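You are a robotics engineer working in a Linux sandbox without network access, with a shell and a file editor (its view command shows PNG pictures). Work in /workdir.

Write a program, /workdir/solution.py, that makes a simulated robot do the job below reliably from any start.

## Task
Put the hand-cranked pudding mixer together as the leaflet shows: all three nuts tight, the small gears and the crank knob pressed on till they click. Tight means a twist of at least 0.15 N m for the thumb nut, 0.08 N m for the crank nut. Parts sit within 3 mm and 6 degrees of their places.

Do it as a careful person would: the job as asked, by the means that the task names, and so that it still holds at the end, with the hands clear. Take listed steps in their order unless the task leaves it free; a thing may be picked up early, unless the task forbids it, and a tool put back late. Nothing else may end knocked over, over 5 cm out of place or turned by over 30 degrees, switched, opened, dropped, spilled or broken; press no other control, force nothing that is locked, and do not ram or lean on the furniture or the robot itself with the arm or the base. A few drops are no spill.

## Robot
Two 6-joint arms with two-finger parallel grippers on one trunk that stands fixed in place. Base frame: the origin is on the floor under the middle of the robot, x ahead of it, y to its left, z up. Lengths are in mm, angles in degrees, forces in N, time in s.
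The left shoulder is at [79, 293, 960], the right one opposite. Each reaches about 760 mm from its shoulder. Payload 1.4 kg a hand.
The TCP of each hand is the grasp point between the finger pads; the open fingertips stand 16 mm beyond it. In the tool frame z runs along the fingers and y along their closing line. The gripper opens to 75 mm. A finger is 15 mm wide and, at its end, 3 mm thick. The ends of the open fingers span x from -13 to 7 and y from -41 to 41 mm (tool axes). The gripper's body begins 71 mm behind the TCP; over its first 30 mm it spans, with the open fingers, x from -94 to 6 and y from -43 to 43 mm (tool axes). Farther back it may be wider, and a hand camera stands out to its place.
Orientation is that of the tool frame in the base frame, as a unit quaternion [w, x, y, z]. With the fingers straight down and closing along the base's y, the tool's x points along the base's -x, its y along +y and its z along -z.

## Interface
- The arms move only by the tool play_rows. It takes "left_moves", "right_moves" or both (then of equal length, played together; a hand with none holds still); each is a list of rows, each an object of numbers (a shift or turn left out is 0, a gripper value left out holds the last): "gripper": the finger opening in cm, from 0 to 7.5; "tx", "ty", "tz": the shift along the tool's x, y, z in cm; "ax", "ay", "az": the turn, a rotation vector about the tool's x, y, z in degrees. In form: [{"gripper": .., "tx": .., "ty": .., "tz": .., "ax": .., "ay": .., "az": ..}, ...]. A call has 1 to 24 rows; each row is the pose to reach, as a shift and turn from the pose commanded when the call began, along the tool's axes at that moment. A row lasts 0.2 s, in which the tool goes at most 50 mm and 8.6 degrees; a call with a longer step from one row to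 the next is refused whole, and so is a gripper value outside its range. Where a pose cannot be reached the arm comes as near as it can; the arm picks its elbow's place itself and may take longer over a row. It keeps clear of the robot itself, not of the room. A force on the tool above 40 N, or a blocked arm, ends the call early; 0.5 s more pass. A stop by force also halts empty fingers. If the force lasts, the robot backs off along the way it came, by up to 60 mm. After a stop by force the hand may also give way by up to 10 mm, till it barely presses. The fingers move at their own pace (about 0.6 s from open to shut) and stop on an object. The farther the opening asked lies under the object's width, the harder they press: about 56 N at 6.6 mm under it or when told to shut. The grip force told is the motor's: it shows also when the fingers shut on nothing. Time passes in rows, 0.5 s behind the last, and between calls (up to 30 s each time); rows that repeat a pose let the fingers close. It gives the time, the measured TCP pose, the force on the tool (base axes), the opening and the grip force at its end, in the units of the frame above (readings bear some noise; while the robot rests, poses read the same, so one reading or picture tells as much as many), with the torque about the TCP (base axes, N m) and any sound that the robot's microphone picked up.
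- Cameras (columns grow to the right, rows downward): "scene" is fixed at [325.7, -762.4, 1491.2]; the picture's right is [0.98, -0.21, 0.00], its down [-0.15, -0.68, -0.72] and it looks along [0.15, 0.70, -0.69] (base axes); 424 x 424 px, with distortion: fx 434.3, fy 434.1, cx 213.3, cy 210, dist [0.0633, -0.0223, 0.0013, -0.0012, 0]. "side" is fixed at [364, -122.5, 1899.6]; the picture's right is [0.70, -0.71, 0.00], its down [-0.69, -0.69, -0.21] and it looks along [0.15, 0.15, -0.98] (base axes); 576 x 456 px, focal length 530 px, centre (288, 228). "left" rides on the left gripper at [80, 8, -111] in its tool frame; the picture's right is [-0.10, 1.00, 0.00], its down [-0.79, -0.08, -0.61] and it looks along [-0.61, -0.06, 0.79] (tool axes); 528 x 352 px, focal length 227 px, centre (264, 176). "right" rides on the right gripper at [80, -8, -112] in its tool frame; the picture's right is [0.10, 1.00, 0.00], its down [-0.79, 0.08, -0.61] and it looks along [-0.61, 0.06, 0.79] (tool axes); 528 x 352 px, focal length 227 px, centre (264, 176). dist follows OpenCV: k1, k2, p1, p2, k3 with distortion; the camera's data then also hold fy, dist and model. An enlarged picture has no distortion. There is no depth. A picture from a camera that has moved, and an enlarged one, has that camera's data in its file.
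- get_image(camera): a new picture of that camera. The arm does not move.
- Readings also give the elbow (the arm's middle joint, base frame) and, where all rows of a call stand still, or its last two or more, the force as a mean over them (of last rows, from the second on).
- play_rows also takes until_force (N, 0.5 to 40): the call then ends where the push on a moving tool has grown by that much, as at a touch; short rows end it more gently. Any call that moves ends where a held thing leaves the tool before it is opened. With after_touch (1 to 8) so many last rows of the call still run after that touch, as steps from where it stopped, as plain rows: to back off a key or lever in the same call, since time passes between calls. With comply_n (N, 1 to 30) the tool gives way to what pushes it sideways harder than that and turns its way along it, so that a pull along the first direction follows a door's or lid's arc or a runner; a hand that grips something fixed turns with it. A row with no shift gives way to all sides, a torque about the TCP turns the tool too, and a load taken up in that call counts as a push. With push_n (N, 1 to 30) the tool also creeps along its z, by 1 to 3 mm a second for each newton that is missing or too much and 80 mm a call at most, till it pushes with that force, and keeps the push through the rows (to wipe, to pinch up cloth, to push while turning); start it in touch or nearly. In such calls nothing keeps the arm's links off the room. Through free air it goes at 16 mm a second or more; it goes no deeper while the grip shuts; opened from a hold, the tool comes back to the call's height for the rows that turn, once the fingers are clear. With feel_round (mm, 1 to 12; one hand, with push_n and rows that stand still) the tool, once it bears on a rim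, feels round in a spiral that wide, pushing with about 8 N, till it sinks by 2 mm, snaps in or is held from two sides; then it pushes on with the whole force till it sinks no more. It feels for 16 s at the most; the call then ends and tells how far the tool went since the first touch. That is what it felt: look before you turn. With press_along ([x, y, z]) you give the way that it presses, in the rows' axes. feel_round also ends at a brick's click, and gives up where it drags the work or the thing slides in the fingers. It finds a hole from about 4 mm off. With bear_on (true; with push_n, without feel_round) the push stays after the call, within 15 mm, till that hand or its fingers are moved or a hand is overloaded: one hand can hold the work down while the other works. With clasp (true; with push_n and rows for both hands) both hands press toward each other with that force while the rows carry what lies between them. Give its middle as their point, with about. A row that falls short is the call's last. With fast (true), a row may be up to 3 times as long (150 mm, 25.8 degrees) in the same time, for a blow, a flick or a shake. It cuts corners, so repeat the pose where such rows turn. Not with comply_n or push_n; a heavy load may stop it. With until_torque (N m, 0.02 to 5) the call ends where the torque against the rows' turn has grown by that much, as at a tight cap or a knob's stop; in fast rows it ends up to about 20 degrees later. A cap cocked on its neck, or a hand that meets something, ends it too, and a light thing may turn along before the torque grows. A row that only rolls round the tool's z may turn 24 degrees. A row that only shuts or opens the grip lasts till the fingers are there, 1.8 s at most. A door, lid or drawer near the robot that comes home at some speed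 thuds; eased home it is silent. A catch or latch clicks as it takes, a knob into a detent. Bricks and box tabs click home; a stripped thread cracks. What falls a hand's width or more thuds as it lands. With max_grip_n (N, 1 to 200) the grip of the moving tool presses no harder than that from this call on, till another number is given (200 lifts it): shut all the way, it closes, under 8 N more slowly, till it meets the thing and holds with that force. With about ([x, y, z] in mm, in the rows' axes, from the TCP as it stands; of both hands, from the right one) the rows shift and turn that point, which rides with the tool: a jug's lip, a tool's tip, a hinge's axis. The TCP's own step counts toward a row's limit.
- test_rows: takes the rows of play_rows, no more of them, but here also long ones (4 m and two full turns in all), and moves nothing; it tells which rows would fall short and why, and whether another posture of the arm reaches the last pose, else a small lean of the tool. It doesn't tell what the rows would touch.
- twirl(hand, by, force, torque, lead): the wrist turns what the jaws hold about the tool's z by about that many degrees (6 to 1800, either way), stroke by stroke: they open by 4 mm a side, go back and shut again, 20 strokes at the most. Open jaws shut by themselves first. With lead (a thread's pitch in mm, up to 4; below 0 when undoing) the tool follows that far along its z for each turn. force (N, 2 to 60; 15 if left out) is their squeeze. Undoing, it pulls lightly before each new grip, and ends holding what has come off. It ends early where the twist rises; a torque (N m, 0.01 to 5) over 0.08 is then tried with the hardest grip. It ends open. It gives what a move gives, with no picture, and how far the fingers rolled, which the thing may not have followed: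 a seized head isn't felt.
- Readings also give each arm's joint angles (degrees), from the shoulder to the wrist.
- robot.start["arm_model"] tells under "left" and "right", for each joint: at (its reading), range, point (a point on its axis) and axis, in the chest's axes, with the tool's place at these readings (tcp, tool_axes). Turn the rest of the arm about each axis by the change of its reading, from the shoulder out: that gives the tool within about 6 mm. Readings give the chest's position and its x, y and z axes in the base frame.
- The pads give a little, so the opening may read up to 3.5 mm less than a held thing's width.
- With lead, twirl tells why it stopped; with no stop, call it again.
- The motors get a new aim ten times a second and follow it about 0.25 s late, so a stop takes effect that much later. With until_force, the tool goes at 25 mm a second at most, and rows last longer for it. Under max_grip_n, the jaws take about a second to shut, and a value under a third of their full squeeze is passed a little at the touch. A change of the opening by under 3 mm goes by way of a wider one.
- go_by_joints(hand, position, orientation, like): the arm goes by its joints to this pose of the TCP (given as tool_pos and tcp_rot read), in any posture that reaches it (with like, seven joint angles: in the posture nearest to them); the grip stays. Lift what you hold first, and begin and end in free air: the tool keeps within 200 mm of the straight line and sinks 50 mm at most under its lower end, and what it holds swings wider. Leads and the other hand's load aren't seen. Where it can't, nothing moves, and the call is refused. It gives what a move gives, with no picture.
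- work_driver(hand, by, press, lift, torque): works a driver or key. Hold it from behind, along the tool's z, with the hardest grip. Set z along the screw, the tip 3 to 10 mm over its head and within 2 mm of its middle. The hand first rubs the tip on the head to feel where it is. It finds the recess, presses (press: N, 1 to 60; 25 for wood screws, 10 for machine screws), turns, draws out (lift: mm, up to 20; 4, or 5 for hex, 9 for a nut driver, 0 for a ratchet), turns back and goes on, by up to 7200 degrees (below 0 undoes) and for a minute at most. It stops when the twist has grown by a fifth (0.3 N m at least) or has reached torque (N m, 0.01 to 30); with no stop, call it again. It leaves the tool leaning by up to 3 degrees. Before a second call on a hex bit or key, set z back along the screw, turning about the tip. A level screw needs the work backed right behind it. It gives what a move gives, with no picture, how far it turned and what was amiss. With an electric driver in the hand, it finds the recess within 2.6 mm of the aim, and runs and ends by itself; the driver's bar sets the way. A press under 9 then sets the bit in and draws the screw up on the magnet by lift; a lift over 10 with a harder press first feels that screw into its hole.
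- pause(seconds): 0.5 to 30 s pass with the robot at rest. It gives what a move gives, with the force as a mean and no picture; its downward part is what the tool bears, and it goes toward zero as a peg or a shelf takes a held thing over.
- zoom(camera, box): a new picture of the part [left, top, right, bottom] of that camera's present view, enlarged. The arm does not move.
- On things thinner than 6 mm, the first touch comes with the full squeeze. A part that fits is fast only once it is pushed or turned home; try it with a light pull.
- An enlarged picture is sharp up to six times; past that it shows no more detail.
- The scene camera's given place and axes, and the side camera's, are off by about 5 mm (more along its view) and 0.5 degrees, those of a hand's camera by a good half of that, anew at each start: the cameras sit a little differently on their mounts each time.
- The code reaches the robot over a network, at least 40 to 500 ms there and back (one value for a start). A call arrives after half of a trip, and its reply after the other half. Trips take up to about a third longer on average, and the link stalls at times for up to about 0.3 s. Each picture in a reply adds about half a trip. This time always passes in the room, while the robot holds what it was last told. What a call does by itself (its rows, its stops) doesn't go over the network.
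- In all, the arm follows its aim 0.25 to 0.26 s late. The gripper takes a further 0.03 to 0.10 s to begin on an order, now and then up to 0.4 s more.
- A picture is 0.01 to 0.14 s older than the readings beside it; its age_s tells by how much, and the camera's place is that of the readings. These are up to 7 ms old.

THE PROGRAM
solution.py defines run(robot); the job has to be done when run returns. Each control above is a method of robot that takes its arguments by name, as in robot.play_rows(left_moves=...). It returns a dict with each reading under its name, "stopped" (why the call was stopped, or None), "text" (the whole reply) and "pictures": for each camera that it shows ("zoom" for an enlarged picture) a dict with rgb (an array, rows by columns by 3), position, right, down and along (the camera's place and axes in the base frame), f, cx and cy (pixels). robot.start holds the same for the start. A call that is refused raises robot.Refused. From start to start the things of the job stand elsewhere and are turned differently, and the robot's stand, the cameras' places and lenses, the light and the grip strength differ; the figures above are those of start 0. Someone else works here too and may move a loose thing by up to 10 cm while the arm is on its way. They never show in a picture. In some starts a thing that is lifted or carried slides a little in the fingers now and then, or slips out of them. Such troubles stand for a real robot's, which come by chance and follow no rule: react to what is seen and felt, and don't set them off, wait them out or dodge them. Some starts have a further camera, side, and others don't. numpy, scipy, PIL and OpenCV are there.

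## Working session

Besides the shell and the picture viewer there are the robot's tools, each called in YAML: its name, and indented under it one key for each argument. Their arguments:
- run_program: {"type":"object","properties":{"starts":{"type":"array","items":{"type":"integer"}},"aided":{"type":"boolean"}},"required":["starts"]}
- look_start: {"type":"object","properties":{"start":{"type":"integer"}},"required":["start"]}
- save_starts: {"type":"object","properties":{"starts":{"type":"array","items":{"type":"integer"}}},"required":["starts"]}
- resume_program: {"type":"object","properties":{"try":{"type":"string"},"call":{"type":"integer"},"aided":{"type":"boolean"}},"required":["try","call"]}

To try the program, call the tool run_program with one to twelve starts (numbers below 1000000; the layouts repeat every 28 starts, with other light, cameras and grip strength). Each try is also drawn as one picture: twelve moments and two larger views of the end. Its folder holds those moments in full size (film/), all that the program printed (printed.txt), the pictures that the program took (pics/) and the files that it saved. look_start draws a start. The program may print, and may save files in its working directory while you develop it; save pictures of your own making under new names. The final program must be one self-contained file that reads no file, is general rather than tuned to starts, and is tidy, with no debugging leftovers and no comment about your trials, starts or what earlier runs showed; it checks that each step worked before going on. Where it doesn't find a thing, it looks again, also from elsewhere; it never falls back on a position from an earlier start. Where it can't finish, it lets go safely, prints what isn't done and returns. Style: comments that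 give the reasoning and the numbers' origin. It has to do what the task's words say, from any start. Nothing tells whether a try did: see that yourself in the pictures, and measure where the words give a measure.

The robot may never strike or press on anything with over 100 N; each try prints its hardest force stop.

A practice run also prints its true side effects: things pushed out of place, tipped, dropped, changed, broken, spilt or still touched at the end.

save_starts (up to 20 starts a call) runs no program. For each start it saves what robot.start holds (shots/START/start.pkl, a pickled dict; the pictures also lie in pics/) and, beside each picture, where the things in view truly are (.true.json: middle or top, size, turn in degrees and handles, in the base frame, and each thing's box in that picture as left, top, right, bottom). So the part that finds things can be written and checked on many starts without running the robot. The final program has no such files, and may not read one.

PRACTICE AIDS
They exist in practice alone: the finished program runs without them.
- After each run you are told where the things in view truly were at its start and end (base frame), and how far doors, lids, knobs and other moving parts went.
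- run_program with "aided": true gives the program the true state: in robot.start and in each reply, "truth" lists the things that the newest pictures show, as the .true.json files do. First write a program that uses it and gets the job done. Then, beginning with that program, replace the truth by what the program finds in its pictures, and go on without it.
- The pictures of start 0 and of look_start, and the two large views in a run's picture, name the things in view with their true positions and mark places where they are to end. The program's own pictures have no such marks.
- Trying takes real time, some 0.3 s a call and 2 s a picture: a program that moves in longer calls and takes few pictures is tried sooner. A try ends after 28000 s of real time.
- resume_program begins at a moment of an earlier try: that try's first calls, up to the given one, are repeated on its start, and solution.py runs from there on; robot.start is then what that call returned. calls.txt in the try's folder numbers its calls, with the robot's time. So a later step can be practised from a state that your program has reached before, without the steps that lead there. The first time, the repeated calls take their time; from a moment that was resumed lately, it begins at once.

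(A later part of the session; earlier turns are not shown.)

```bash
cd /workdir; cat src/80_hands.py
```

```text
# ======================================================================================
# Taking, carrying and putting down
# ======================================================================================

def levelled(T, yaw=None):
    return upright(T[:3, 3], yaw_of(T) if yaw is None else yaw)


class Handler(Lookout):

    def __init__(self, robot):
        super().__init__(robot)
        self.reserved = []      # outlines on the table within which nothing may be put down
        self.workplace = None   # where the bowl is to stand
        self.hemmed_in = []     # parts that no hand can take until the bowl has made way
        self.staying = []       # parts for which there is no other place
        self.tried = []         # (kind, pose of the tool) of all takings so far

    def on_table(self, point):
        """How far inside the stretch that is known to be table a point lies."""
        return min(*(point[:2] - self.table[0]), *(self.table[1] - point[:2]))

    # ---- one part ----

    def pick(self, thing, arm, grip):
        """Take a standing part. The hand keeps its planned heading where the part is round."""
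        yaw = yaw_of(thing.T) if thing.kind.spins is ANY else None

        def tool():
            return levelled(thing.T, yaw) @ inv(grip.hold)

        def hover():
            T = hover_over(arm, tool(), grip.rise)
            if T is None:
                raise Trouble(f"the {thing.kind.name} is just out of reach in this grip")
            return T

        self.tried.append((thing.kind, tool()))
        self.go(arm, hover(), grip.gape)
        arm.approach(hover())
        if not self.look_at(arm, thing, 10):
            self.lose(thing)
            raise Trouble(f"the {thing.kind.name} is not where it was")
        arm.approach(hover())
        arm.move(tool(), pace=8)
        debug("down", gap(arm.T, tool()))
        self.look_at(arm, thing, 3)
        for _ in range(2):
            miss = gap(arm.T, tool())
            if norm(miss[:2]) > 1.8 or abs(miss[2]) > 1.5:
                arm.play([nudged(arm.aim, -0.7 * miss)])
                debug("down", gap(arm.T, tool()))
        arm.play([arm.aim] * 2, 0)
        debug("shut", gap(arm.T, tool()), arm.opening, arm.reply[arm.name + "_grip_force"])
        if not grip.holds(arm.opening):
            self.lose(thing)
            raise Trouble(f"the fingers did not get hold of the {thing.kind.name}")
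        hold = inv(arm.T) @ thing.T
        # The fingers have drawn the handle to the middle between them.
        arm.held, arm.hold = thing, shifted(hold, [0, -apply(hold, thing.kind.handles[grip.handle][0])[1], 0])
        arm.grip = grip
        self.lift(arm)
        self.check_hold(arm)
        self.sight_held(arm, arm.close_up(apply(arm.T @ arm.hold, thing.shape.corners), 12))

    def lift(self, arm):
        """Draw the held part straight up, off the table or off the pin that it is on."""
        T = arm.T @ arm.hold
        points = apply(T, arm.held.kind.points)
        # On the bowl, a lid's edge may be under the cover, and would lift the whole mixer.
        aside = 3 * T[:3, 1] * (arm.held.kind is LID and T[2, 3] > TABLE + 70)
        if aside.any():
            arm.play([shifted(arm.aim, aside)] * 2)
        self.withdraw(arm, max(15, 6 - self.relief([arm.held]).room(points[points[:, 2] < points[:, 2].min() + 4], 0)), aside)

    def check_hold(self, arm):
        if not arm.grip.holds(arm.opening):
            raise Trouble(f"the {arm.held.kind.name} has slipped in the fingers")

    def let_go(self, arm):
        thing, grip = arm.held, arm.grip
        thing.T, arm.held = arm.T @ arm.hold, None
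        arm.play([arm.aim] * 2, grip.gape)
        arm.settle()
        self.withdraw(arm, grip.rise)

    def withdraw(self, arm, rise, aside=0.0):
        """Straight up, or as far as the arm's reach allows."""
        for height in np.arange(rise, 0, -4):
            hover = hover_over(arm, shifted(arm.T, aside), height)
            if hover is not None:
                arm.move(hover, pace=8)
                return

    def put_down(self, arm, T):
        thing, tool = arm.held, T @ inv(arm.hold)
        self.go(arm, shifted(tool, 12 * UP))
        arm.approach(shifted(tool, 8 * UP), 2)
        arm.move(shifted(tool, -2 * UP), pace=2.5)
        debug("put", gap(arm.T, tool), arm.force)
        self.let_go(arm)
        thing.T = upright([*thing.T[:2, 3], T[2, 3]], yaw_of(thing.T))
        if not self.look_at(arm, thing, 10):
            self.lose(thing)
            raise Trouble(f"the {thing.kind.name} did not stay where it was put down")

    def put_away(self, arm):
        """Put the held part on a free spot that the hand reaches as it now holds it."""
        thing, relief = arm.held, self.relief([arm.held])
        spots, middle = self.spots(thing, thing.T[:3, 3], relief)
        for _, spot in spots:
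            poses = [upright(spot, spin) @ pose(-middle) for spin in ANY]
            grip = copy.copy(arm.grip)
            grip.hold = arm.hold
            move = bringing([Move(0, arm, grip)], [T for T in poses if self.is_free(thing, T, relief)], 25, relief)
            if move and move.cost < 4:
                return self.put_down(arm, move.goal)
        raise Trouble(f"there is no place to put the {thing.kind.name}")

    def takes(self, thing, makeshift=False):
        """The ways to take a part, best first. A way that has been tried there counts as worse."""
        takes = takings(self.arms, thing.kind, thing.T, self.relief([thing]), makeshift)
        for kind, tool in self.tried:
            if kind is thing.kind and norm((tool - thing.T)[:3, 3]) < 150:
                for take in takes:
                    apart = gap(thing.T @ inv(take.grip.hold), tool)
                    take.cost += 2.0 * (norm(apart[:3]) < 20 and norm(apart[3:]) < 25)
        return sorted(takes, key=lambda take: take.cost)

    def ways_to_take(self, thing):
        """The best ways to take a part; whatever is in the way of all of them is set aside first."""
        for _ in range(3):
            takes = self.takes(thing)
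            if not takes or takes[0].cost > 6.5:
                takes = sorted(takes + self.takes(thing, makeshift=True), key=lambda take: take.cost)
            if takes:
                return takes
            others = sorted((other for other in self.loose() if other is not thing),
                            key=lambda other: norm(other.T[:3, 3] - thing.T[:3, 3]))[:5]
            for blocker in others + [None]:
                relief = self.relief([thing] + ([blocker] if blocker else others))
                takes = takings(self.arms, thing.kind, thing.T, relief, True)
                if takes:
                    break
            else:
                break
            hand = apply(thing.T @ inv(takes[0].grip.hold), hand_points(75, 1))
            self.reserved.append(cv2.convexHull(hand[:, :2].astype(np.float32)))
            try:
                self.set_aside(blocker or others[0])
            finally:
                self.reserved.pop()
        if takings(self.arms, thing.kind, thing.T, self.relief([self.bowl, *self.mounted, *self.loose()]), True):
            self.hemmed_in, self.workplace = [thing], None
        raise Trouble(f"no hand can take the {thing.kind.name}")

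    def spots(self, thing, wanted, relief):
        """Free places for a part, best first: handy for the arm that works at `wanted`."""
        arm, found = reach_of(self.arms, wanted)[0], []
        middle = thing.kind.middle
        for x in range(280, 640, 20):
            for y in range(-800, 801, 20):
                spot = np.array([x, y, 0.0])
                floor = float(relief.under(spot))
                if floor < TABLE + 5 and self.on_table(spot) > 25 and norm(apply(thing.T, middle)[:2] - spot[:2]) > 30:
                    far = norm((spot - arm.linkage.base)[:2])
                    cost = max(far - 420, 300 - far, 0) / 30 + norm((spot - wanted)[:2]) / 400
                    found.append((cost + 0.8 * sum(relief.under(spot, beside) > floor + 9 for beside in (44, 60)), spot + floor * UP))
        return sorted(found, key=lambda pair: pair[0]), middle

    def set_aside(self, thing, goals=None, wanted=None):
        """Put a part on a free and handy spot, turned as nearly as may be like one of the goals."""
        takes, relief = self.ways_to_take(thing), self.relief([thing])
        wanted = goals[0][:3, 3] if goals else self.workplace[:3, 3]
        spots, middle = self.spots(thing, wanted, relief)
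        best, tried = None, 0
        for cost, spot in spots:
            if best and (best.cost < cost + takes[0].cost + 0.5 or tried > 12):
                break
            poses = [upright(spot, yaw_of(thing.T) + spin) @ pose(-middle) for spin in ANY]
            poses = [T for T in poses if self.is_free(thing, T, relief)]
            tried += bool(poses)
            for T in poses if goals and thing.kind.spins is not ANY else [None] * bool(poses):
                askew = 0 if T is None else min(abs(wrap(yaw_of(T) - yaw_of(goal))) for goal in goals) / 30
                move = bringing(takes[:60], poses if T is None else [T], 25, relief)
                if move and (not best or move.cost + cost + askew < best.cost):
                    best = Move(move.cost + cost + askew, move.arm, move.grip, move.goal)
        if not best:
            self.staying.append(thing)
            raise Trouble(f"there is no place to put the {thing.kind.name}")
        debug("ASIDE", thing.kind.name, thing.T[:3, 3].round(), best.arm.name, best.grip.tilt, best.grip.handle, round(best.cost, 1), best.goal[:3, 3].round(), round(yaw_of(best.goal)))
        self.put_down(best.arm, self.take_for(thing, best))

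    def is_free(self, thing, T, relief):
        rim = apply(T, thing.kind.rim)
        if relief.under(apply(T, thing.kind.points), 14).max() > T[2, 3] + 0.5 or min(map(self.on_table, rim[::4])) < 5:
            return False
        return not any(cv2.pointPolygonTest(outline, (float(x), float(y)), True) > -12
                       for outline in self.reserved for x, y, _ in rim[::2])

    def take_for(self, thing, move):
        """Take the part, and return its goal: a round one's is turned so that the hand's heading is as planned."""
        self.pick(thing, move.arm, move.grip)
        goal = move.goal
        if thing.kind.spins is ANY:
            goal = levelled(goal, yaw_of(goal @ inv(move.grip.hold) @ move.arm.hold))
        return goal

    def align(self, arm, seat, above, looks=2, away=np.zeros(3)):
        """Bring the held part to `above` mm over its seat (a pose in the bowl's frame), by sight."""
        def tool():
            return shifted(self.bowl.T @ seat, above * UP) @ inv(arm.hold)

        for k in range(looks):
            arm.approach(tool(), 2, away)
            self.sight_both(arm)
            debug("align", gap(arm.T @ arm.hold, shifted(self.bowl.T @ seat, above * UP)), arm.lag)
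        arm.approach(tool(), 1, away)

    def sight_both(self, arm):
        """See the held part and the mixer from the same place, so that the arm's errors cancel."""
        wide = arm.picture()
        close = arm.close_up(apply(arm.T @ arm.hold, arm.held.shape.corners), 12)
        wide.T = close.T
        self.check_hold(arm)
        if not self.sight_held(arm, close):
            raise Trouble(f"the {arm.held.kind.name} can't be made out in the fingers")
        wide.cover = close.cover = arm.cover()
        if not self.sight_mixer([wide, close]):
            raise Trouble("the bowl is not where it was")

    # ---- the bowl ----

    def choose_workplace(self):
        """Where the bowl should stand, so that an upright hand can turn all three nuts."""
        start, others, options = levelled(self.bowl.T), [t for t in self.things if t not in [self.bowl] + self.mounted], []
        for dx in range(-260, 91, 10):
            for dy in range(-120, 121, 15):
                for turn in range(-90, 91, 15):
                    T = nudged(start, np.array([dx, dy, 0, 0, 0, turn]))
                    far = [reach_of(self.arms, apply(T, [x, 0, 0]))[1] for x in (-STUD, 0, STUD)]
                    other = max(norm((T[:3, 3] - arm.linkage.base)[:2]) for arm in self.arms)
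                    cost = sum(max(r - 430, 330 - r, 0) for r in far) / 14 + max(other - 500, 0) / 40
                    makes_way = all(norm((thing.T - T)[:2, 3]) > norm((thing.T - start)[:2, 3]) + 40 for thing in self.hemmed_in)
                    cost += 10 * (not makes_way) + math.hypot(dx, dy) / 200 + abs(turn) / 50
                    # Its foot has a radius of 76 mm, and it creeps by some 25 mm while the nuts are turned.
                    if T[0, 3] > self.table[0, 0] + 105 and T[0, 3] < self.middle[0] + 10:
                        options.append((cost, T))
        best = None
        for cost, T in sorted(options, key=lambda pair: pair[0]):
            if best and best[0] <= cost:
                break
            swept = swept_by(slide_poses(start, T), others)
            if all(thing.kind.handles and thing not in self.hemmed_in + self.staying for thing in swept):
                cost += sum({BRIDGE: 5.0, LID: 3.0, BEATER: 2.0}.get(thing.kind, 0.8) for thing in swept)
                if (not best or cost < best[0]) and self.rim_grip(T, swept):
                    best = cost, T, swept
        if not best:
            raise Trouble("there is no place within reach for the bowl")
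        debug("WORKPLACE", round(best[0], 1), start[:3, 3].round(), best[1][:3, 3].round(), round(yaw_of(best[1])), [t.kind.name for t in best[2]])
        return best[1]

    def rim_grip(self, T, but=()):
        """The best (arm, pose of the tool on the bowl) for sliding the bowl to T."""
        relief, on_bowl = self.relief([self.bowl, *self.mounted, *but]), Relief(self.mounted)
        poses, found = slide_poses(levelled(self.bowl.T), T), []
        for arm in self.arms:
            for grip in rim_grips():
                if (arm.joints_for(shifted(poses[0] @ grip, 45 * UP)) is not None
                        and strain(arm, poses[0] @ grip, 30, on_bowl) is not None):
                    costs = [strain(arm, P @ grip, 30, relief) for P in poses[:-1:4] + poses[-1:]]
                    if None not in costs:
                        # Pulled by the point that leads, the bowl follows without twisting the grip.
                        leads = unit(poses[0][:3, :3] @ (grip[:3, 3] * [1, 1, 0])) @ unit(T[:3, 3] - poses[0][:3, 3])
                        found.append((max(costs) - leads, arm, grip))
        return min(found, key=lambda option: option[0])[1:] if found else None

    def at_workplace(self):
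        miss = gap(self.bowl.T, self.workplace)
        return norm(miss[:2]) < 25 and abs(miss[5]) < 12

    def bring_bowl(self):
        self.workplace = self.choose_workplace()
        if self.at_workplace() and not self.hemmed_in:
            return
        poses = slide_poses(levelled(self.bowl.T), self.workplace)
        track = np.concatenate([ring(112, at=T[:2, 3]) for T in poses] + [footprint(poses[-1])])
        self.reserved.append(cv2.convexHull(track.astype(np.float32)))
        try:
            for thing in sorted(swept_by(poses, self.loose()), key=lambda thing: thing.T[0, 3]):
                self.set_aside(thing)
        finally:
            self.reserved.pop()
        found = self.rim_grip(self.workplace)
        if not found:
            raise Trouble("no hand can take the bowl's rim")
        arm, grip = found

        def tool(back=0):
            return levelled(self.bowl.T) @ grip @ pose([0, 0, -back])

        self.go(arm, tool(35), 30)
        arm.approach(tool(35))
        if not self.sight_mixer([arm.picture()]):
            raise Trouble("the bowl is not where it was")
        arm.approach(tool(30))
        arm.move(tool(), pace=8)
        arm.play([arm.aim] * 2, 0)
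        debug("rim", arm.opening, gap(arm.T, tool()))
        held = inv(arm.T) @ self.bowl.T
        self.workplace[2, 3] = self.bowl.T[2, 3]
        path = slide_poses(levelled(self.bowl.T), self.workplace)
        aims = [arm.aim]
        for T in path:
            aims += between(aims[-1], arm.aim_for(shifted(T @ grip, 1.0 * UP)), 8)
        arm.play(aims[1:] + aims[-1:])
        debug("slid", arm.opening, arm.force, gap(arm.T @ held, self.workplace))
        self.shift_mixer(levelled(arm.T @ held))
        arm.play([arm.aim] * 2, 30)
        arm.move(arm.T @ pose([0, 0, -35]), pace=8)
        self.hemmed_in = []
        self.find_mixer()
        debug("BOWL", gap(self.bowl.T, self.workplace))
```

```bash
cd /workdir; cat src/85_mixer.py src/90_run.py; cat dev/tap.py dev/truth.py dev/build.py
```

```text
# ======================================================================================
# Putting the mixer together
# ======================================================================================

class Step:
    """One picture of the leaflet. The seats are poses on the bowl, or on the part `on`.

    Heights over the seat, from the parts' sizes: at `arrival` the part first comes alongside
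    something, at `entry` it meets its pin, and a nut comes to `rest` on its thread. It passes what is
    alongside `swerve` mm farther out. A part that goes on two pins has them `span` mm from its middle."""

    def __init__(self, kind, seats, entry, arrival=0, on=None, swerve=0, span=0, clicks=False, rest=0, pitch=0, torque=0):
        self.kind, self.seats, self.entry, self.arrival = kind, seats, entry, max(entry, arrival)
        self.on, self.swerve, self.span, self.clicks = on, swerve, span, clicks
        self.rest, self.pitch, self.torque = rest, pitch, torque

    def has_started(self, offset):
        """Whether a part at this offset from its seat is on its pin, or on both."""
        height = offset[2] + self.span * abs(math.radians(offset[4]))
        return height < max(self.entry - 3, (self.entry + self.rest) / 2)


def pair(x, z):
    return [pose([x, 0, z]), pose([-x, 0, z])]


# The torques are a third over those asked for; at about 0.25 N m the bowl would turn on the table.
STEPS = (
    Step(BEATER, pair(SOCKET, 7), entry=20, arrival=83),
    Step(BRIDGE, [pose([0, 0, 90])], entry=22, span=STUD),
    Step(THUMB_NUT, pair(STUD, 98), entry=14, rest=7.5, pitch=1.25, torque=0.2),
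    Step(SMALL_GEAR, pair(SOCKET, 98), entry=13, clicks=True),
    Step(LARGE_GEAR, [pose([0, 0, 98])], entry=45.5),
    Step(COVER, [pose([0, 0, 98])], entry=12, arrival=46, span=PIN),
    Step(CRANK, [pose([0, 0, 24.5])], entry=9.5, arrival=21, on=LARGE_GEAR),
    Step(CRANK_NUT, [pose([0, 0, 133.4])], entry=10.1, rest=6.1, pitch=1.0, torque=0.11),
    Step(KNOB, [pose([THROW, 0, 7.8])], entry=15, on=CRANK, clicks=True),
    Step(LID, [upright([0, 0, 84.5], yaw) for yaw in (0, 180)], entry=5.5, arrival=37, swerve=3),
)


class Fitter(Handler):

    def seats_of(self, step):
        """The step's seats in the bowl's frame. The gears may have turned, so a part that bears one is looked at."""
        if not step.on:
            return step.seats
        bearer = next(thing for thing in self.mounted if thing.kind is step.on)
        arm = self.find_mixer()
        view = arm.close_up(apply(bearer.T, at_height(ring(2 * bearer.kind.extent), 20)), 3)
        found = self.search(view, bearer, 2, 180)
        debug("bearer", round(found.score, 2), gap(found.T, bearer.T))
        if found.score > 0.4:
            bearer.T = levelled(bearer.T, yaw_of(found.T))
        on_bowl = inv(self.bowl.T) @ bearer.T
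        # Of a hexagon's six ways, this is the one along the bridge.
        return [levelled(on_bowl, wrap(yaw_of(on_bowl), bearer.kind.period)) @ seat for seat in step.seats]

    def fetch(self, kind, seats, rise):
        """Take a part of that kind so that it can be brought down on one of the seats from `rise` mm
        above. Where that is much more awkward than it need be, the part is first moved to a handier
        spot; the crank and the lids bear that least. Returns the arm and the seat."""
        for hop in range(5):
            goals, options = spun([self.bowl.T @ seat for seat in seats], kind.spins), []
            things = [thing for thing in self.loose() if thing.kind is kind]
            any_grip = sorted((Move(grip.cost, arm, grip) for arm in self.arms for grip in grips_of(kind, False)),
                              key=lambda take: take.cost)
            ideal = bringing(any_grip, goals, rise, self.relief(things))
            if not ideal:
                self.workplace = None
                break
            for thing in things:
                takes = self.takes(thing)
                move = bringing(takes, goals, rise, self.relief([thing]))
                options += [(move.cost - (takes[0].cost - takes[0].grip.cost) / 1.5, move, thing)] if move else []
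            cost, move, thing = min(options, key=lambda option: option[0], default=(99, None, None))
            if cost < ideal.cost + (2.5 if kind in (CRANK, LID) else 5) + 3 * hop:
                debug("FETCH", kind.name, thing.T[:3, 3].round(), move.arm.name, move.grip.tilt, round(move.cost, 1), round(ideal.cost, 1))
                return move.arm, levelled(inv(self.bowl.T) @ self.take_for(thing, move))
            self.set_aside(thing or min(things, key=lambda thing: reach_of(self.arms, thing.T[:3, 3])[1]), goals)
        raise Trouble(f"no hand can bring the {kind.name} to its place")

    def offset(self, T, seat):
        """The shift and turn of pose T from a seat, along the bowl's axes."""
        return gap(inv(self.bowl.T) @ T, seat)

    def lower(self, arm, seat, above, pace=2.0):
        """Go down to `above` mm over the seat, and see where the held part has got to. The arm gives
        way by about 1 mm to the newton, so aiming too low presses only lightly."""
        arm.move(shifted(self.bowl.T @ seat, above * UP) @ inv(arm.hold), pace)
        return self.sight_offset(arm, seat)

    def sight_offset(self, arm, seat):
        force = arm.force
        self.sight_both(arm)
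        debug("  at", self.offset(arm.T @ arm.hold, seat), "F", force, "true", truth_near(self, arm.held.kind, seat))
        return self.offset(arm.T @ arm.hold, seat)

    def wiggle(self, arm):
        """Rock and twist the held part under the present push, by some 3 mm at its rim."""
        swing = min(math.degrees(3.4 / arm.held.kind.extent), 8)
        part, tool = arm.T @ arm.hold, arm.T
        moves = [np.r_[1.5 * heading(phase), min(swing, 2) * heading(phase + 90) + swing * heading(phase / 2)[1] * UP]
                 for phase in range(0, 721, 40)]
        arm.play([nudged(arm.aim, gap(nudged(part, move) @ inv(arm.hold), tool)) for move in moves] + [arm.aim],
                 until_force=20)

    def press_home(self, arm, seat, step):
        """Bring a part that has started on its pin all the way down. Returns whether it got there."""
        def is_home(offset):
            return offset[2] - step.rest < 1.8 and (norm(offset[3:5]) < 2.5 or step.kind.extent < 30)

        if step.clicks:
            for force in (4, 8, 14, 20):
                if not arm.clicked:
                    arm.play([arm.aim] * 5, push_n=force, press_along=(-UP @ arm.T[:3, :3]).round(3).tolist())
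                    debug("  push", force, arm.force)
            return self.sight_offset(arm, seat)[2] < (3.0 if arm.clicked else 0.8)
        offset = self.offset(arm.T @ arm.hold, seat)
        seat = shifted(seat, offset[:3] * [1, 1, 0])        # the pin now guides it
        for _ in range(10):
            # In stages, so that it presses with no more than about 12 N where it catches on the way.
            before, offset = offset[2], self.lower(arm, seat, max(offset[2] - 10, step.rest - 4), 3)
            if not is_home(offset) and offset[2] > before - 6:
                self.wiggle(arm)
                offset = self.sight_offset(arm, seat)
                if not is_home(offset) and offset[2] > before - 2:
                    return False
            if is_home(offset):
                return True
        return False

    def hook_on(self, arm, seat, step, attempt):
        """Start the crank on its hexagon, which has no lead-in and 0.3 mm of play.

        Tipped by 10 degrees and set 3.5 mm toward its low side, the hole takes in a corner of the
        hexagon even from 2 mm off. Drawn back under a light touch, its walls lead the rest in.
        Friction and the arm's give hold the crank back, so the draw goes on far past the middle."""
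        def tipped(way, slide, aside=0.0, tip=10.0):
            return seat @ pose(slide * heading(way) + aside * heading(way + 90), rot(tip * heading(way + 90)))

        def tool(T, above):
            return shifted(self.bowl.T @ T, (step.entry + above) * UP) @ inv(arm.hold)

        # A hand that presses gives way outward, so the draw goes that way too. The low side can't be
        # that of the crank's own arm, which would touch the cover.
        ways = [way for way in range(60, 360, 60)
                if all(arm.joints_for(tool(tipped(way, slide), above)) is not None for slide, above in ((4, 12), (-7, -5)))]
        ways.sort(key=lambda way: -heading(way) @ apply(inv(self.bowl.T @ seat), arm.linkage.base))
        way = (ways + [180, 120])[attempt % 2]
        self.align(arm, tipped(way, 3.5), step.entry + 5, 1 if attempt else 2, -(self.bowl.T @ seat)[:3, :3] @ heading(way))
        down = [tool(tipped(way, 3.5), above) for above in (3, 1, -1, -2.5, -2.5)]
        back = [tool(tipped(way, 3.5 - 10.5 * k / 12, 1.2 * heading(90 * k)[1]), -2.5 - k / 6) for k in range(1, 13)]
        level = [tool(tipped(way, -7, 0, 10 - 10 * k / 7), -4.5 - k / 3) for k in range(1, 8)]
        ease = [tool(tipped(way, k - 7, 0, 0), -7) for k in range(1, 8)]
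        for phase in (down + back + [back[-1]], level + [level[-1]] * 2 + ease):
            arm.play([arm.aim_for(T) for T in phase])
        debug("HOOK", way, arm.grip.tilt)
        return self.sight_offset(arm, seat)

    def insert(self, arm, seat, step, away):
        """Put the held part on its pin; where it lands on top, lift it and aim again.

        A pin takes a part from about 1 mm off, and sight may err as much. `odds` tells, for each
        offset as seen, how likely it is to be the true place; each miss lowers it there."""
        shifts = np.stack(np.meshgrid(np.arange(-4, 4.1, 0.25), np.arange(-4, 4.1, 0.25), [0.0]), -1)[:, :, 0]
        odds = (1 + (shifts ** 2).sum(2) / 2.5) ** -2
        arm.clicked = False
        for attempt in range(9):
            shift = shifts.reshape(-1, 3)[cv2.GaussianBlur(odds, (0, 0), 3).argmax()]   # it lands within 0.75 mm of its aim
            if step.kind is CRANK:
                offset = landed = self.hook_on(arm, seat, step, attempt)
            else:
                self.align(arm, shifted(seat, shift), step.entry + 5, 1 if attempt else 2, away)
                offset = landed = self.lower(arm, shifted(seat, shift), step.entry - 6.5) + np.r_[shift, 0, 0, 0]
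                if not step.has_started(offset):
                    self.wiggle(arm)
                    offset = self.sight_offset(arm, seat)
                    debug("WIGGLE", step.has_started(offset))
            if step.has_started(offset) and self.press_home(arm, seat, step):
                debug("ON", step.kind.name, attempt)
                return
            debug("STUCK", attempt, shift[:2], landed[:2])
            for missed in (shift, landed):      # under the push it may have slid from the one to the other
                odds *= 1 - 0.6 * np.exp(-((shifts[..., :2] - missed[:2]) ** 2).sum(2) / 1.3)
            clear = step.entry + 5 - self.offset(arm.T @ arm.hold, seat)[2]
            free = shifted(arm.aim, step.swerve * away)
            arm.play([free] * 2 + between(free, shifted(free, (clear + arm.read[2, 3] - arm.aim[2, 3]) * UP), 4))
        raise Trouble(f"the {step.kind.name} does not go on")

    def sight_seated(self, arm, thing, seat):
        """Look for a part that has been let go on its seat. Returns whether it is to be seen there."""
        view = arm.close_up(apply(thing.T, thing.shape.corners), 6)
        blockers = self.blockers(view, thing.T[:3, 3], [thing])
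        starts = thing.T, self.bowl.T @ levelled(seat, yaw_of(inv(self.bowl.T) @ thing.T))
        best = max((fit([view], thing.shape, T, [1, 1, 3, 2, 2, 4], blockers, reach) for T in starts for reach in (1.5, 3)),
                   key=lambda found: found.score)
        debug("SEATED", thing.kind.name, round(best.score, 2), self.offset(best.T, seat), "true", truth_near(self, thing.kind, seat))
        if best.score > 0.4:
            thing.T = best.T
        return best.score > 0.4

    def check_seated(self, arm, thing, seat):
        """Sight errs by up to 1.5 mm and a degree, and a part that has caught somewhere stands 5 mm or more too high."""
        if not (self.sight_mixer([arm.picture()]) and self.sight_seated(arm, thing, seat)
                or self.sight_seated(self.find_mixer(), thing, seat)):
            self.lose(thing)
            raise Trouble(f"the {thing.kind.name} is not to be seen in its place")
        heights = apply(inv(self.bowl.T @ seat) @ thing.T, thing.kind.rim)[:, 2]
        if not arm.clicked and (heights.mean() > 2.8 or heights.max() > 4.5):
            raise Trouble(f"the {thing.kind.name} does not sit right")

    def mount(self, step):
        """Fetch a part of the step and put it on a free seat."""
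        taken = [apply(inv(self.bowl.T) @ thing.T, thing.kind.middle) for thing in self.mounted if thing.kind is step.kind]
        seats = [seat for seat in self.seats_of(step)
                 if all(norm(apply(seat, step.kind.middle) - middle) > 30 for middle in taken)]
        arm, seat = self.fetch(step.kind, seats, step.arrival + 16)
        thing, passing = arm.held, seat @ pose([0, step.swerve, 0])
        away = (self.bowl.T @ seat)[:3, 1] * (step.swerve > 0)
        if step.kind is BRIDGE:     # once over its place it hides the ears, so these are first seen from aside
            passing = min((seat @ pose([0, y, 0]) for y in (-45, 45)),
                          key=lambda T: norm((self.bowl.T @ T)[:3, 3] - arm.linkage.base))
        self.go(arm, shifted(self.bowl.T @ passing, (step.arrival + 12) * UP) @ inv(arm.hold))
        if step.kind is BRIDGE:
            self.align(arm, passing, step.entry + 8, 1)
        if step.arrival > step.entry:
            self.align(arm, passing, step.arrival + 6, 1, away)
            arm.move(shifted(self.bowl.T @ passing, (step.entry + 10) * UP) @ inv(arm.hold), 6)
        self.insert(arm, seat, step, away)
        if step.swerve:     # drawn against the bowl's rim, a lid finds its middle
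            arm.move(shifted(self.bowl.T @ passing, -UP) @ inv(arm.hold), 1.5)
        self.let_go(arm)
        seat = shifted(seat, step.rest * UP)
        self.check_seated(arm, thing, seat)
        thing.T = self.bowl.T @ levelled(seat, yaw_of(inv(self.bowl.T) @ thing.T) if step.kind.extent < 60 else None)
        self.mounted.append(thing)

    # ---- nuts ----

    def winding(self, seat, kind):
        """The arm, its grip and the longest run of the hand's headings in which it can hold a nut on its stud."""
        relief, best = self.relief(), None
        for tilt in (0, 10, 20, 30):
            grip = Grip(kind, 1, 0, tilt, 10)
            for arm in self.arms:
                out = self.bowl.T[:3] @ seat[:, 3] - arm.linkage.base
                run, middle = [], math.degrees(math.atan2(out[1], out[0]))
                for yaw in middle + np.arange(-120, 121, 10):
                    tool = levelled(self.bowl.T @ seat, yaw) @ inv(grip.hold)
                    fits = strain(arm, tool, grip.gape, relief) is not None and all(
                        arm.joints_for(shifted(tool, up * UP), 6) is not None for up in (0, 30))
                    run = run + [yaw] if fits else []
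                    if len(run) > 3 and (not best or len(run) - tilt / 4 > best[0]):
                        best = len(run) - tilt / 4, arm, grip, run[-1], run[0]
        if not best:
            raise Trouble(f"no hand can turn the {kind.name}")
        return best[1:]

    def wind(self, nut, step):
        """Screw a nut that rests on its thread down and tight, stroke by stroke, looking after each."""
        seat = min(step.seats, key=lambda seat: norm(self.offset(nut.T, seat)[:3]))
        arm, grip, first, last = self.winding(seat, nut.kind)
        debug("WIND", arm.name, grip.tilt, round(first - last))

        def tool(yaw, above):
            return shifted(levelled(self.bowl.T @ seat, yaw), above * UP) @ inv(grip.hold)

        def sweep(a, b, above, pace, **options):
            aims = [arm.aim]
            for yaw in np.linspace(a, b, math.ceil(abs(b - a) / pace) + 2)[1:]:
                aims += between(aims[-1], arm.aim_for(tool(yaw, above)), 20)
            stopped = arm.play(aims[1:], **options)
            return stopped, (a + b) / 2 + wrap(yaw_of(arm.T @ grip.hold) - (a + b) / 2)

        def look():
            if not self.sight_mixer([arm.picture()]):
                raise Trouble("the bowl is not where it was")
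            if not self.look_at(arm, nut, 2):
                self.lose(nut)
                raise Trouble(f"the {nut.kind.name} is no longer on its stud")
            seen = self.offset(nut.T, seat)[2]
            nut.T = shifted(levelled(self.bowl.T @ seat, yaw_of(nut.T)), max(seen, 0) * UP)
            return seen

        def stroke(height, angle, pace, squeeze, torque):
            """Returns whether the twist has risen by that torque, and the nut's height."""
            arm.play([arm.aim], 0, max_grip_n=squeeze)
            stopped, yaw = sweep(first, first - angle, height - 3, pace, until_torque=torque)
            debug("  stroke", round(first - yaw), bool(stopped), arm.opening, arm.reply[arm.name + "_moment"], (stopped or "")[25:60])
            height = max(height - step.pitch * (first - yaw) / 360, 0)
            arm.play([arm.aim], grip.gape)
            sweep(yaw, first, height, 7)
            arm.settle()
            nut.T = shifted(levelled(self.bowl.T @ seat, yaw_of(nut.T)), height * UP)
            height = look()
            debug("  height", round(height, 1), truth_near(self, nut.kind, seat))
            return "torque" in (stopped or ""), height

        self.go(arm, tool(first, step.rest + 20), grip.gape)
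        arm.approach(tool(first, step.rest + 20))
        height = look()
        arm.move(tool(first, height), pace=6)
        # Twice the strokes that the thread needs. The soft grip slips before the bowl would turn.
        stops = 0
        for _ in range(math.ceil(720 * step.rest / step.pitch / (first - last)) + 6):
            before = self.bowl.T
            stopped, height = stroke(height, *((20, 2, 30, step.torque) if stops else (first - last, 7, 14, 0.08)))
            stopped |= bool(stops) and abs(gap(self.bowl.T, before)[5]) > 3
            # It is down if it stops less than 3.5 mm up, which is twice what sight may err by.
            stops = stops + 1 if stopped and height < 3.5 else 0
            if stops == 3:
                nut.tight = True
                break
        arm.play(arm.line(arm.aim_for(tool(first, 25)), 8), max_grip_n=200)
        if not nut.tight:
            raise Trouble(f"the {nut.kind.name} does not get tight")

    # ---- the crank's turn ----

    def square_crank(self):
        """Turn the crank back along the bridge, if the work on it or beside it has turned it."""
        for _ in range(8):
            seat = self.seats_of(next(step for step in STEPS if step.kind is KNOB))[0]
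            askew = wrap(yaw_of(seat), 180)
            debug("ASKEW", round(askew, 1))
            if abs(askew) < 2.5:
                return
            self.turn_crank(seat, -np.clip(askew, -18, 18))
        raise Trouble("the crank does not stay along the bridge")

    def turn_crank(self, seat, angle):
        """Fingers that shut gently along the knob's circle bring it to the middle between them."""
        knob = next(thing for thing in self.mounted if thing.kind is KNOB)
        knob.T, goal = self.bowl.T @ seat, upright([0, 0, 0], angle) @ seat
        takes = [take for take in takings(self.arms, KNOB, self.bowl.T @ goal, self.relief([knob]))
                 if abs(take.grip.hold[1, 1]) > 0.8]
        if not takes:
            raise Trouble("no hand can turn the crank")
        take = min(takes, key=lambda take: take.cost - 10 * abs(take.grip.hold[1, 1]))
        arm = take.arm

        def tool(above):
            return shifted(self.bowl.T @ goal, above * UP) @ inv(take.grip.hold)

        self.go(arm, tool(25), 70)
        arm.approach(tool(25))
        self.sight_mixer([arm.picture()])
        arm.approach(tool(22))
        arm.move(tool(3), pace=8)
        arm.play([arm.aim] * 2, 0, max_grip_n=10)
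        arm.play([arm.aim] * 2, take.grip.gape, max_grip_n=200)
        knob.T = self.bowl.T @ goal
        self.withdraw(arm, 25)

    # ---- the whole job ----

    def do(self, step):
        """Whatever is left of a step."""
        while True:
            if self.workplace is None:
                self.bring_bowl()
            done = [thing for thing in self.mounted if thing.kind is step.kind]
            slack = [thing for thing in done if step.pitch and not thing.tight]
            if slack:
                self.wind(slack[0], step)
            elif len(done) < len(step.seats):
                self.mount(step)
            else:
                return self.square_crank() if step.kind in (KNOB, LID) else None
            dump(self, step.kind.name.replace(" ", "") + str(len(done)) + "t" * bool(slack))

    def still_holds(self, arm):
        """After a stop, let the fingers come to rest: the part may have slipped out of them."""
        arm.rest()
        arm.adrift = True
        arm.settle()
        if arm.held and arm.opening < 4:
            arm.held.T = arm.T @ arm.hold
            self.lose(arm.held)
            arm.held = None
        return arm.held

    def free_hand(self):
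        """Leave the busy hand empty and clear of things."""
        arm = self.busy
        if not self.still_holds(arm):
            arm.play([arm.aim] * 2, min(arm.opening + 12, 75), max_grip_n=200)
            return self.withdraw(arm, 30)
        try:
            self.lift(arm)
            self.sight_held(arm, arm.close_up(apply(arm.T @ arm.hold, arm.held.shape.corners), 20))
            self.put_away(arm)
        except Trouble:
            thing = self.still_holds(arm)
            if thing:       # rather than drag it about, set it on whatever is under it
                drop = self.relief([thing]).room(apply(arm.T, body_of(arm)), 0)
                arm.move(shifted(arm.T, -max(drop, 0) * UP), 5, until_force=12)
                self.let_go(arm)
                self.lose(thing)
            raise

    def persist(self, step):
        """Do a step; after any trouble, take stock and go on from there."""
        searches = 0
        for attempt in range(8):
            try:
                if attempt:
                    self.free_hand()
                    self.find_mixer()
                    if self.workplace is not None and not self.at_workplace():
                        self.workplace = None
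                # What is not needed yet may still turn up once other things have been moved.
                if self.must_search or step.kind in self.missing():
                    self.find_missing(); surveyed(self)
                if step.kind not in self.missing():
                    return self.do(step)
                searches += 1
            except Trouble as trouble:
                print(f"Trying again: {trouble}.")
                debug("TROUBLE", trouble); on_trouble(self)
            if searches == 2:
                raise Trouble(f"a {step.kind.name} is not to be found")
        raise Trouble("it went wrong too often")


def run(robot):
    robot = Tap(robot)
    fitter, left = Fitter(robot), list(STEPS)
    try:
        fitter.learn_arms()
        while left:
            fitter.persist(left[0])
            left.pop(0)
    except Trouble as trouble:
        print(f"Giving up: {trouble}. Not fitted: " + ", ".join(step.kind.name for step in left) + ".")
    for job in [fitter.free_hand] * bool(left) + [functools.partial(fitter.park, arm) for arm in fitter.arms]:
        try:
            job()
        except Trouble as trouble:
            print(f"A hand is not quite clear: {trouble}.")
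    if not left:
        print("The mixer is put together.")
    debug("THE END", [step.kind.name for step in left]); final_truth(fitter)



import pickle, time
LIMIT=4500
np.set_printoptions(suppress=True, linewidth=200, precision=2)
def debug(*a):
    with open('debug.txt','a') as f: print(*a,file=f)
class Tap:
    """records calls"""
    def __init__(s, robot):
        s._r = robot; s.start = s.start0 = robot.start; s.Refused = robot.Refused; s.log = [('start', {}, None)]; s.truth = robot.start.get('truth'); s.before=0
        s.seen=list(s.truth or []); s.pics=0; s.every={}
    def __getattr__(s, name):
        f = getattr(s._r, name)
        def g(**kw):
            if time.time()-T0>LIMIT: debug('OUT OF TIME'); raise SystemError('dev time limit')
            try: r = f(**kw)
            except s.Refused as e:
                debug('REFUSED',name,e); raise
            s.log.append((name, kw, None))
            extra=[l for l in r['text'].split('\n') if not any(k in l for k in('time:','_tool_pos','_tcp_rot','_contact_force','_moment','_grip_','_joint angles','_elbow','chest','joints allow','mean force','.png','age_s','the torque grew','stops so far'))]+([r['stopped']] if r.get('stopped') and 'limit' in r['stopped'] else [])
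            if extra and name not in('get_image','zoom'): debug('   >>',len(s.log)-1+s.before,name,' | '.join(extra)[:400])
            if r.get('truth'):
                s.truth = r['truth']; names={t['name'] for t in s.truth}
                s.seen=list(s.truth)+[t for t in s.seen if t['name'] not in names]
                for t in s.truth: s.every[t['name'],tuple(t['centre'][:2])]=t
            s.last=r
            return r
        return g
NAMES={'mixer bowl':BOWL,'wire beater':BEATER,'gear bridge':BRIDGE,'large gear':LARGE_GEAR,'gear cover':COVER,'crank arm':CRANK,'splash lid':LID,'small gear':SMALL_GEAR,'thumb nut':THUMB_NUT,'crank nut':CRANK_NUT,'crank knob':KNOB,'grey lid tray':TRAY,'grey gear tray':TRAY}
def true_thing(t,off=(0,0,0)):
    k=NAMES[t['name']]; c={CRANK:[22,0,0],LID:[0,64,0]}.get(k,[0,0,0])
    return Thing(k,upright([*(np.array(t['centre'])+off)[:2],t['foot_top_z'][0]],t['yaw'])@pose(-np.array(c,float)))
#!/usr/bin/env python3
"""build.py [exp.py [state.pkl]]  (dev build)"""
import sys,glob,pickle,base64,zlib,math
src=''.join(open(f).read() for f in sorted(glob.glob('/workdir/src/*.py')))
src+=''.join(open('/workdir/dev/'+f).read() for f in('tap.py','truth.py','state.py'))
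if len(sys.argv)>2:
    raw=open(sys.argv[2],'rb').read(); blob=base64.b64encode(zlib.compress(raw)).decode(); print('call',pickle.loads(raw)['calls'])
    src+=f'BLOB={blob!r}\n'
if len(sys.argv)>1: src+=open(sys.argv[1]).read()
compile(src,'solution','exec'); open('/workdir/solution.py','w').write(src)
```

```bash
cd /workdir; cat dev/log.sh; ls runs | tail -12; grep -n "TROUBLE\|FETCH\|ASIDE\|WORKPLACE" runs/038_start35/debug.txt | tail -40; echo; grep -h TROUBLE runs/038_*/debug.txt | sed 's/\[.*//' | sort | uniq -c | sort -rn
```

```text
#!/bin/bash
# log.sh run_start  -> the main events
grep -E "^(FETCH|ASIDE|WORKPLACE|BOWL|TROUBLE|   truth|SURVEY|SEATED|WIND|THE END|bearer|== STATE trouble|Traceback)|STUCK" runs/$1/debug.txt | awk '/^STUCK/{n++;next}{if(n)print "  stuck x" n; n=0; print}' | sed 's/  */ /g; s/\[ /[/g; s/ \]/]/g' | cut -c1-${2:-200}
037_start10
037_start15
037_start2
037_start3
038_start28
038_start32
038_start34
038_start35
038_start37
038_start41
038_start42
038_start44
42:WORKPLACE 10.7 [632.  44. 720.] [452. -16. 720.] 86 ['thumb nut', 'beater', 'crank knob', 'small gear']
43:ASIDE thumb nut [414.  21. 720.] right 0 0 2.0 [ 460. -200.  724.] -110
53:ASIDE crank knob [426. -69. 720.] right 0 0 0.7 [ 460. -280.  724.] -30
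55:TROUBLE the crank knob is not where it was
62:WORKPLACE 9.8 [632.  45. 720.] [452. -15. 720.] 86 ['beater', 'small gear', 'crank knob']
63:ASIDE crank knob [465. -32. 720.] right 0 0 1.0 [ 460. -280.  724.] 45
72:ASIDE beater [484.  65. 720.] right 30 0 3.7 [ 380. -460.  720.] -41
80:ASIDE small gear [494. -77. 720.] right 0 0 2.0 [ 460. -340.  724.] 51
93:FETCH beater [ 379. -458.  721.] right 0 0.4 0.4
121:FETCH beater [ 373. -154.  720.] left 20 1.7 0.5
150:FETCH bridge [453. 354. 724.] left 0 0.9 0.5
178:FETCH thumb nut [ 468. -475.  720.] right 0 0.0 0.0
253:FETCH thumb nut [ 459. -199.  726.] right 30 2.8 0.0
327:FETCH small gear [ 460. -340.  725.] right 0 0.5 0.4
351:FETCH small gear [483. 172. 720.] left 0 0.7 0.4
397:FETCH large gear [ 669. -330.  724.] right 30 3.4 1.3
431:FETCH cover [ 620. -174.  724.] right 30 4.0 1.4
458:FETCH crank arm [ 599. -318.  724.] right 20 2.4 0.6
484:FETCH crank nut [412. 157. 720.] left 0 2.5 0.5
584:FETCH crank knob [ 459. -279.  725.] right 0 0.3 0.3
612:FETCH splash lid [475. 395. 724.] left 0 2.0 1.4
637:ASIDE splash lid [568. 427. 724.] left 50 0 5.2 [ 396. -264.  724.] -86
646:FETCH splash lid [ 399. -266.  726.] right 20 6.7 4.7
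655:TROUBLE the right arm can't reach [523. -15. 884.]
662:FETCH splash lid [ 512. -240.  725.] right 20 4.6 4.4
669:TROUBLE the right arm can't reach [524. -17. 881.]
676:FETCH splash lid [ 397. -259.  724.] right 20 5.1 4.7
682:TROUBLE the right arm can't reach [525. -18. 882.]
689:FETCH splash lid [ 512. -243.  725.] right 38 4.8 4.6
699:TROUBLE the right arm was stopped: a row fell short
706:FETCH splash lid [ 516. -228.  724.] right 38 5.0 4.4
716:TROUBLE the right arm can't reach [527. -20. 876.]
723:FETCH splash lid [ 514. -244.  724.] right 20 6.6 4.4
730:TROUBLE the right arm can't reach [524. -18. 882.]
737:FETCH splash lid [ 396. -259.  724.] right 20 7.2 4.7
743:TROUBLE the right arm can't reach [525. -18. 883.]
748:TROUBLE the right arm was stopped on its way: stopped in row 17 (right hand): the held thing left the tool; the commanded pose is now the measured one

      7 TROUBLE the right arm can't reach 
      1 TROUBLE there is no place to put the crank arm
      1 TROUBLE the thumb nut is just out of reach in this grip
      1 TROUBLE the splash lid is just out of reach in this grip
      1 TROUBLE the right arm was stopped: a row fell short
      1 TROUBLE the right arm was stopped on its way: stopped in row 18 (right hand): the held thing left the tool; the commanded pose is now the measured one
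      1 TROUBLE the right arm was stopped on its way: stopped in row 17 (right hand): the held thing left the tool; the commanded pose is now the measured one
      1 TROUBLE the large gear is just out of reach in this grip
      1 TROUBLE the crank knob is not where it was
      1 TROUBLE the crank arm is not where it was
      1 TROUBLE the crank arm does not go on
      1 TROUBLE the bowl is not where it was
```

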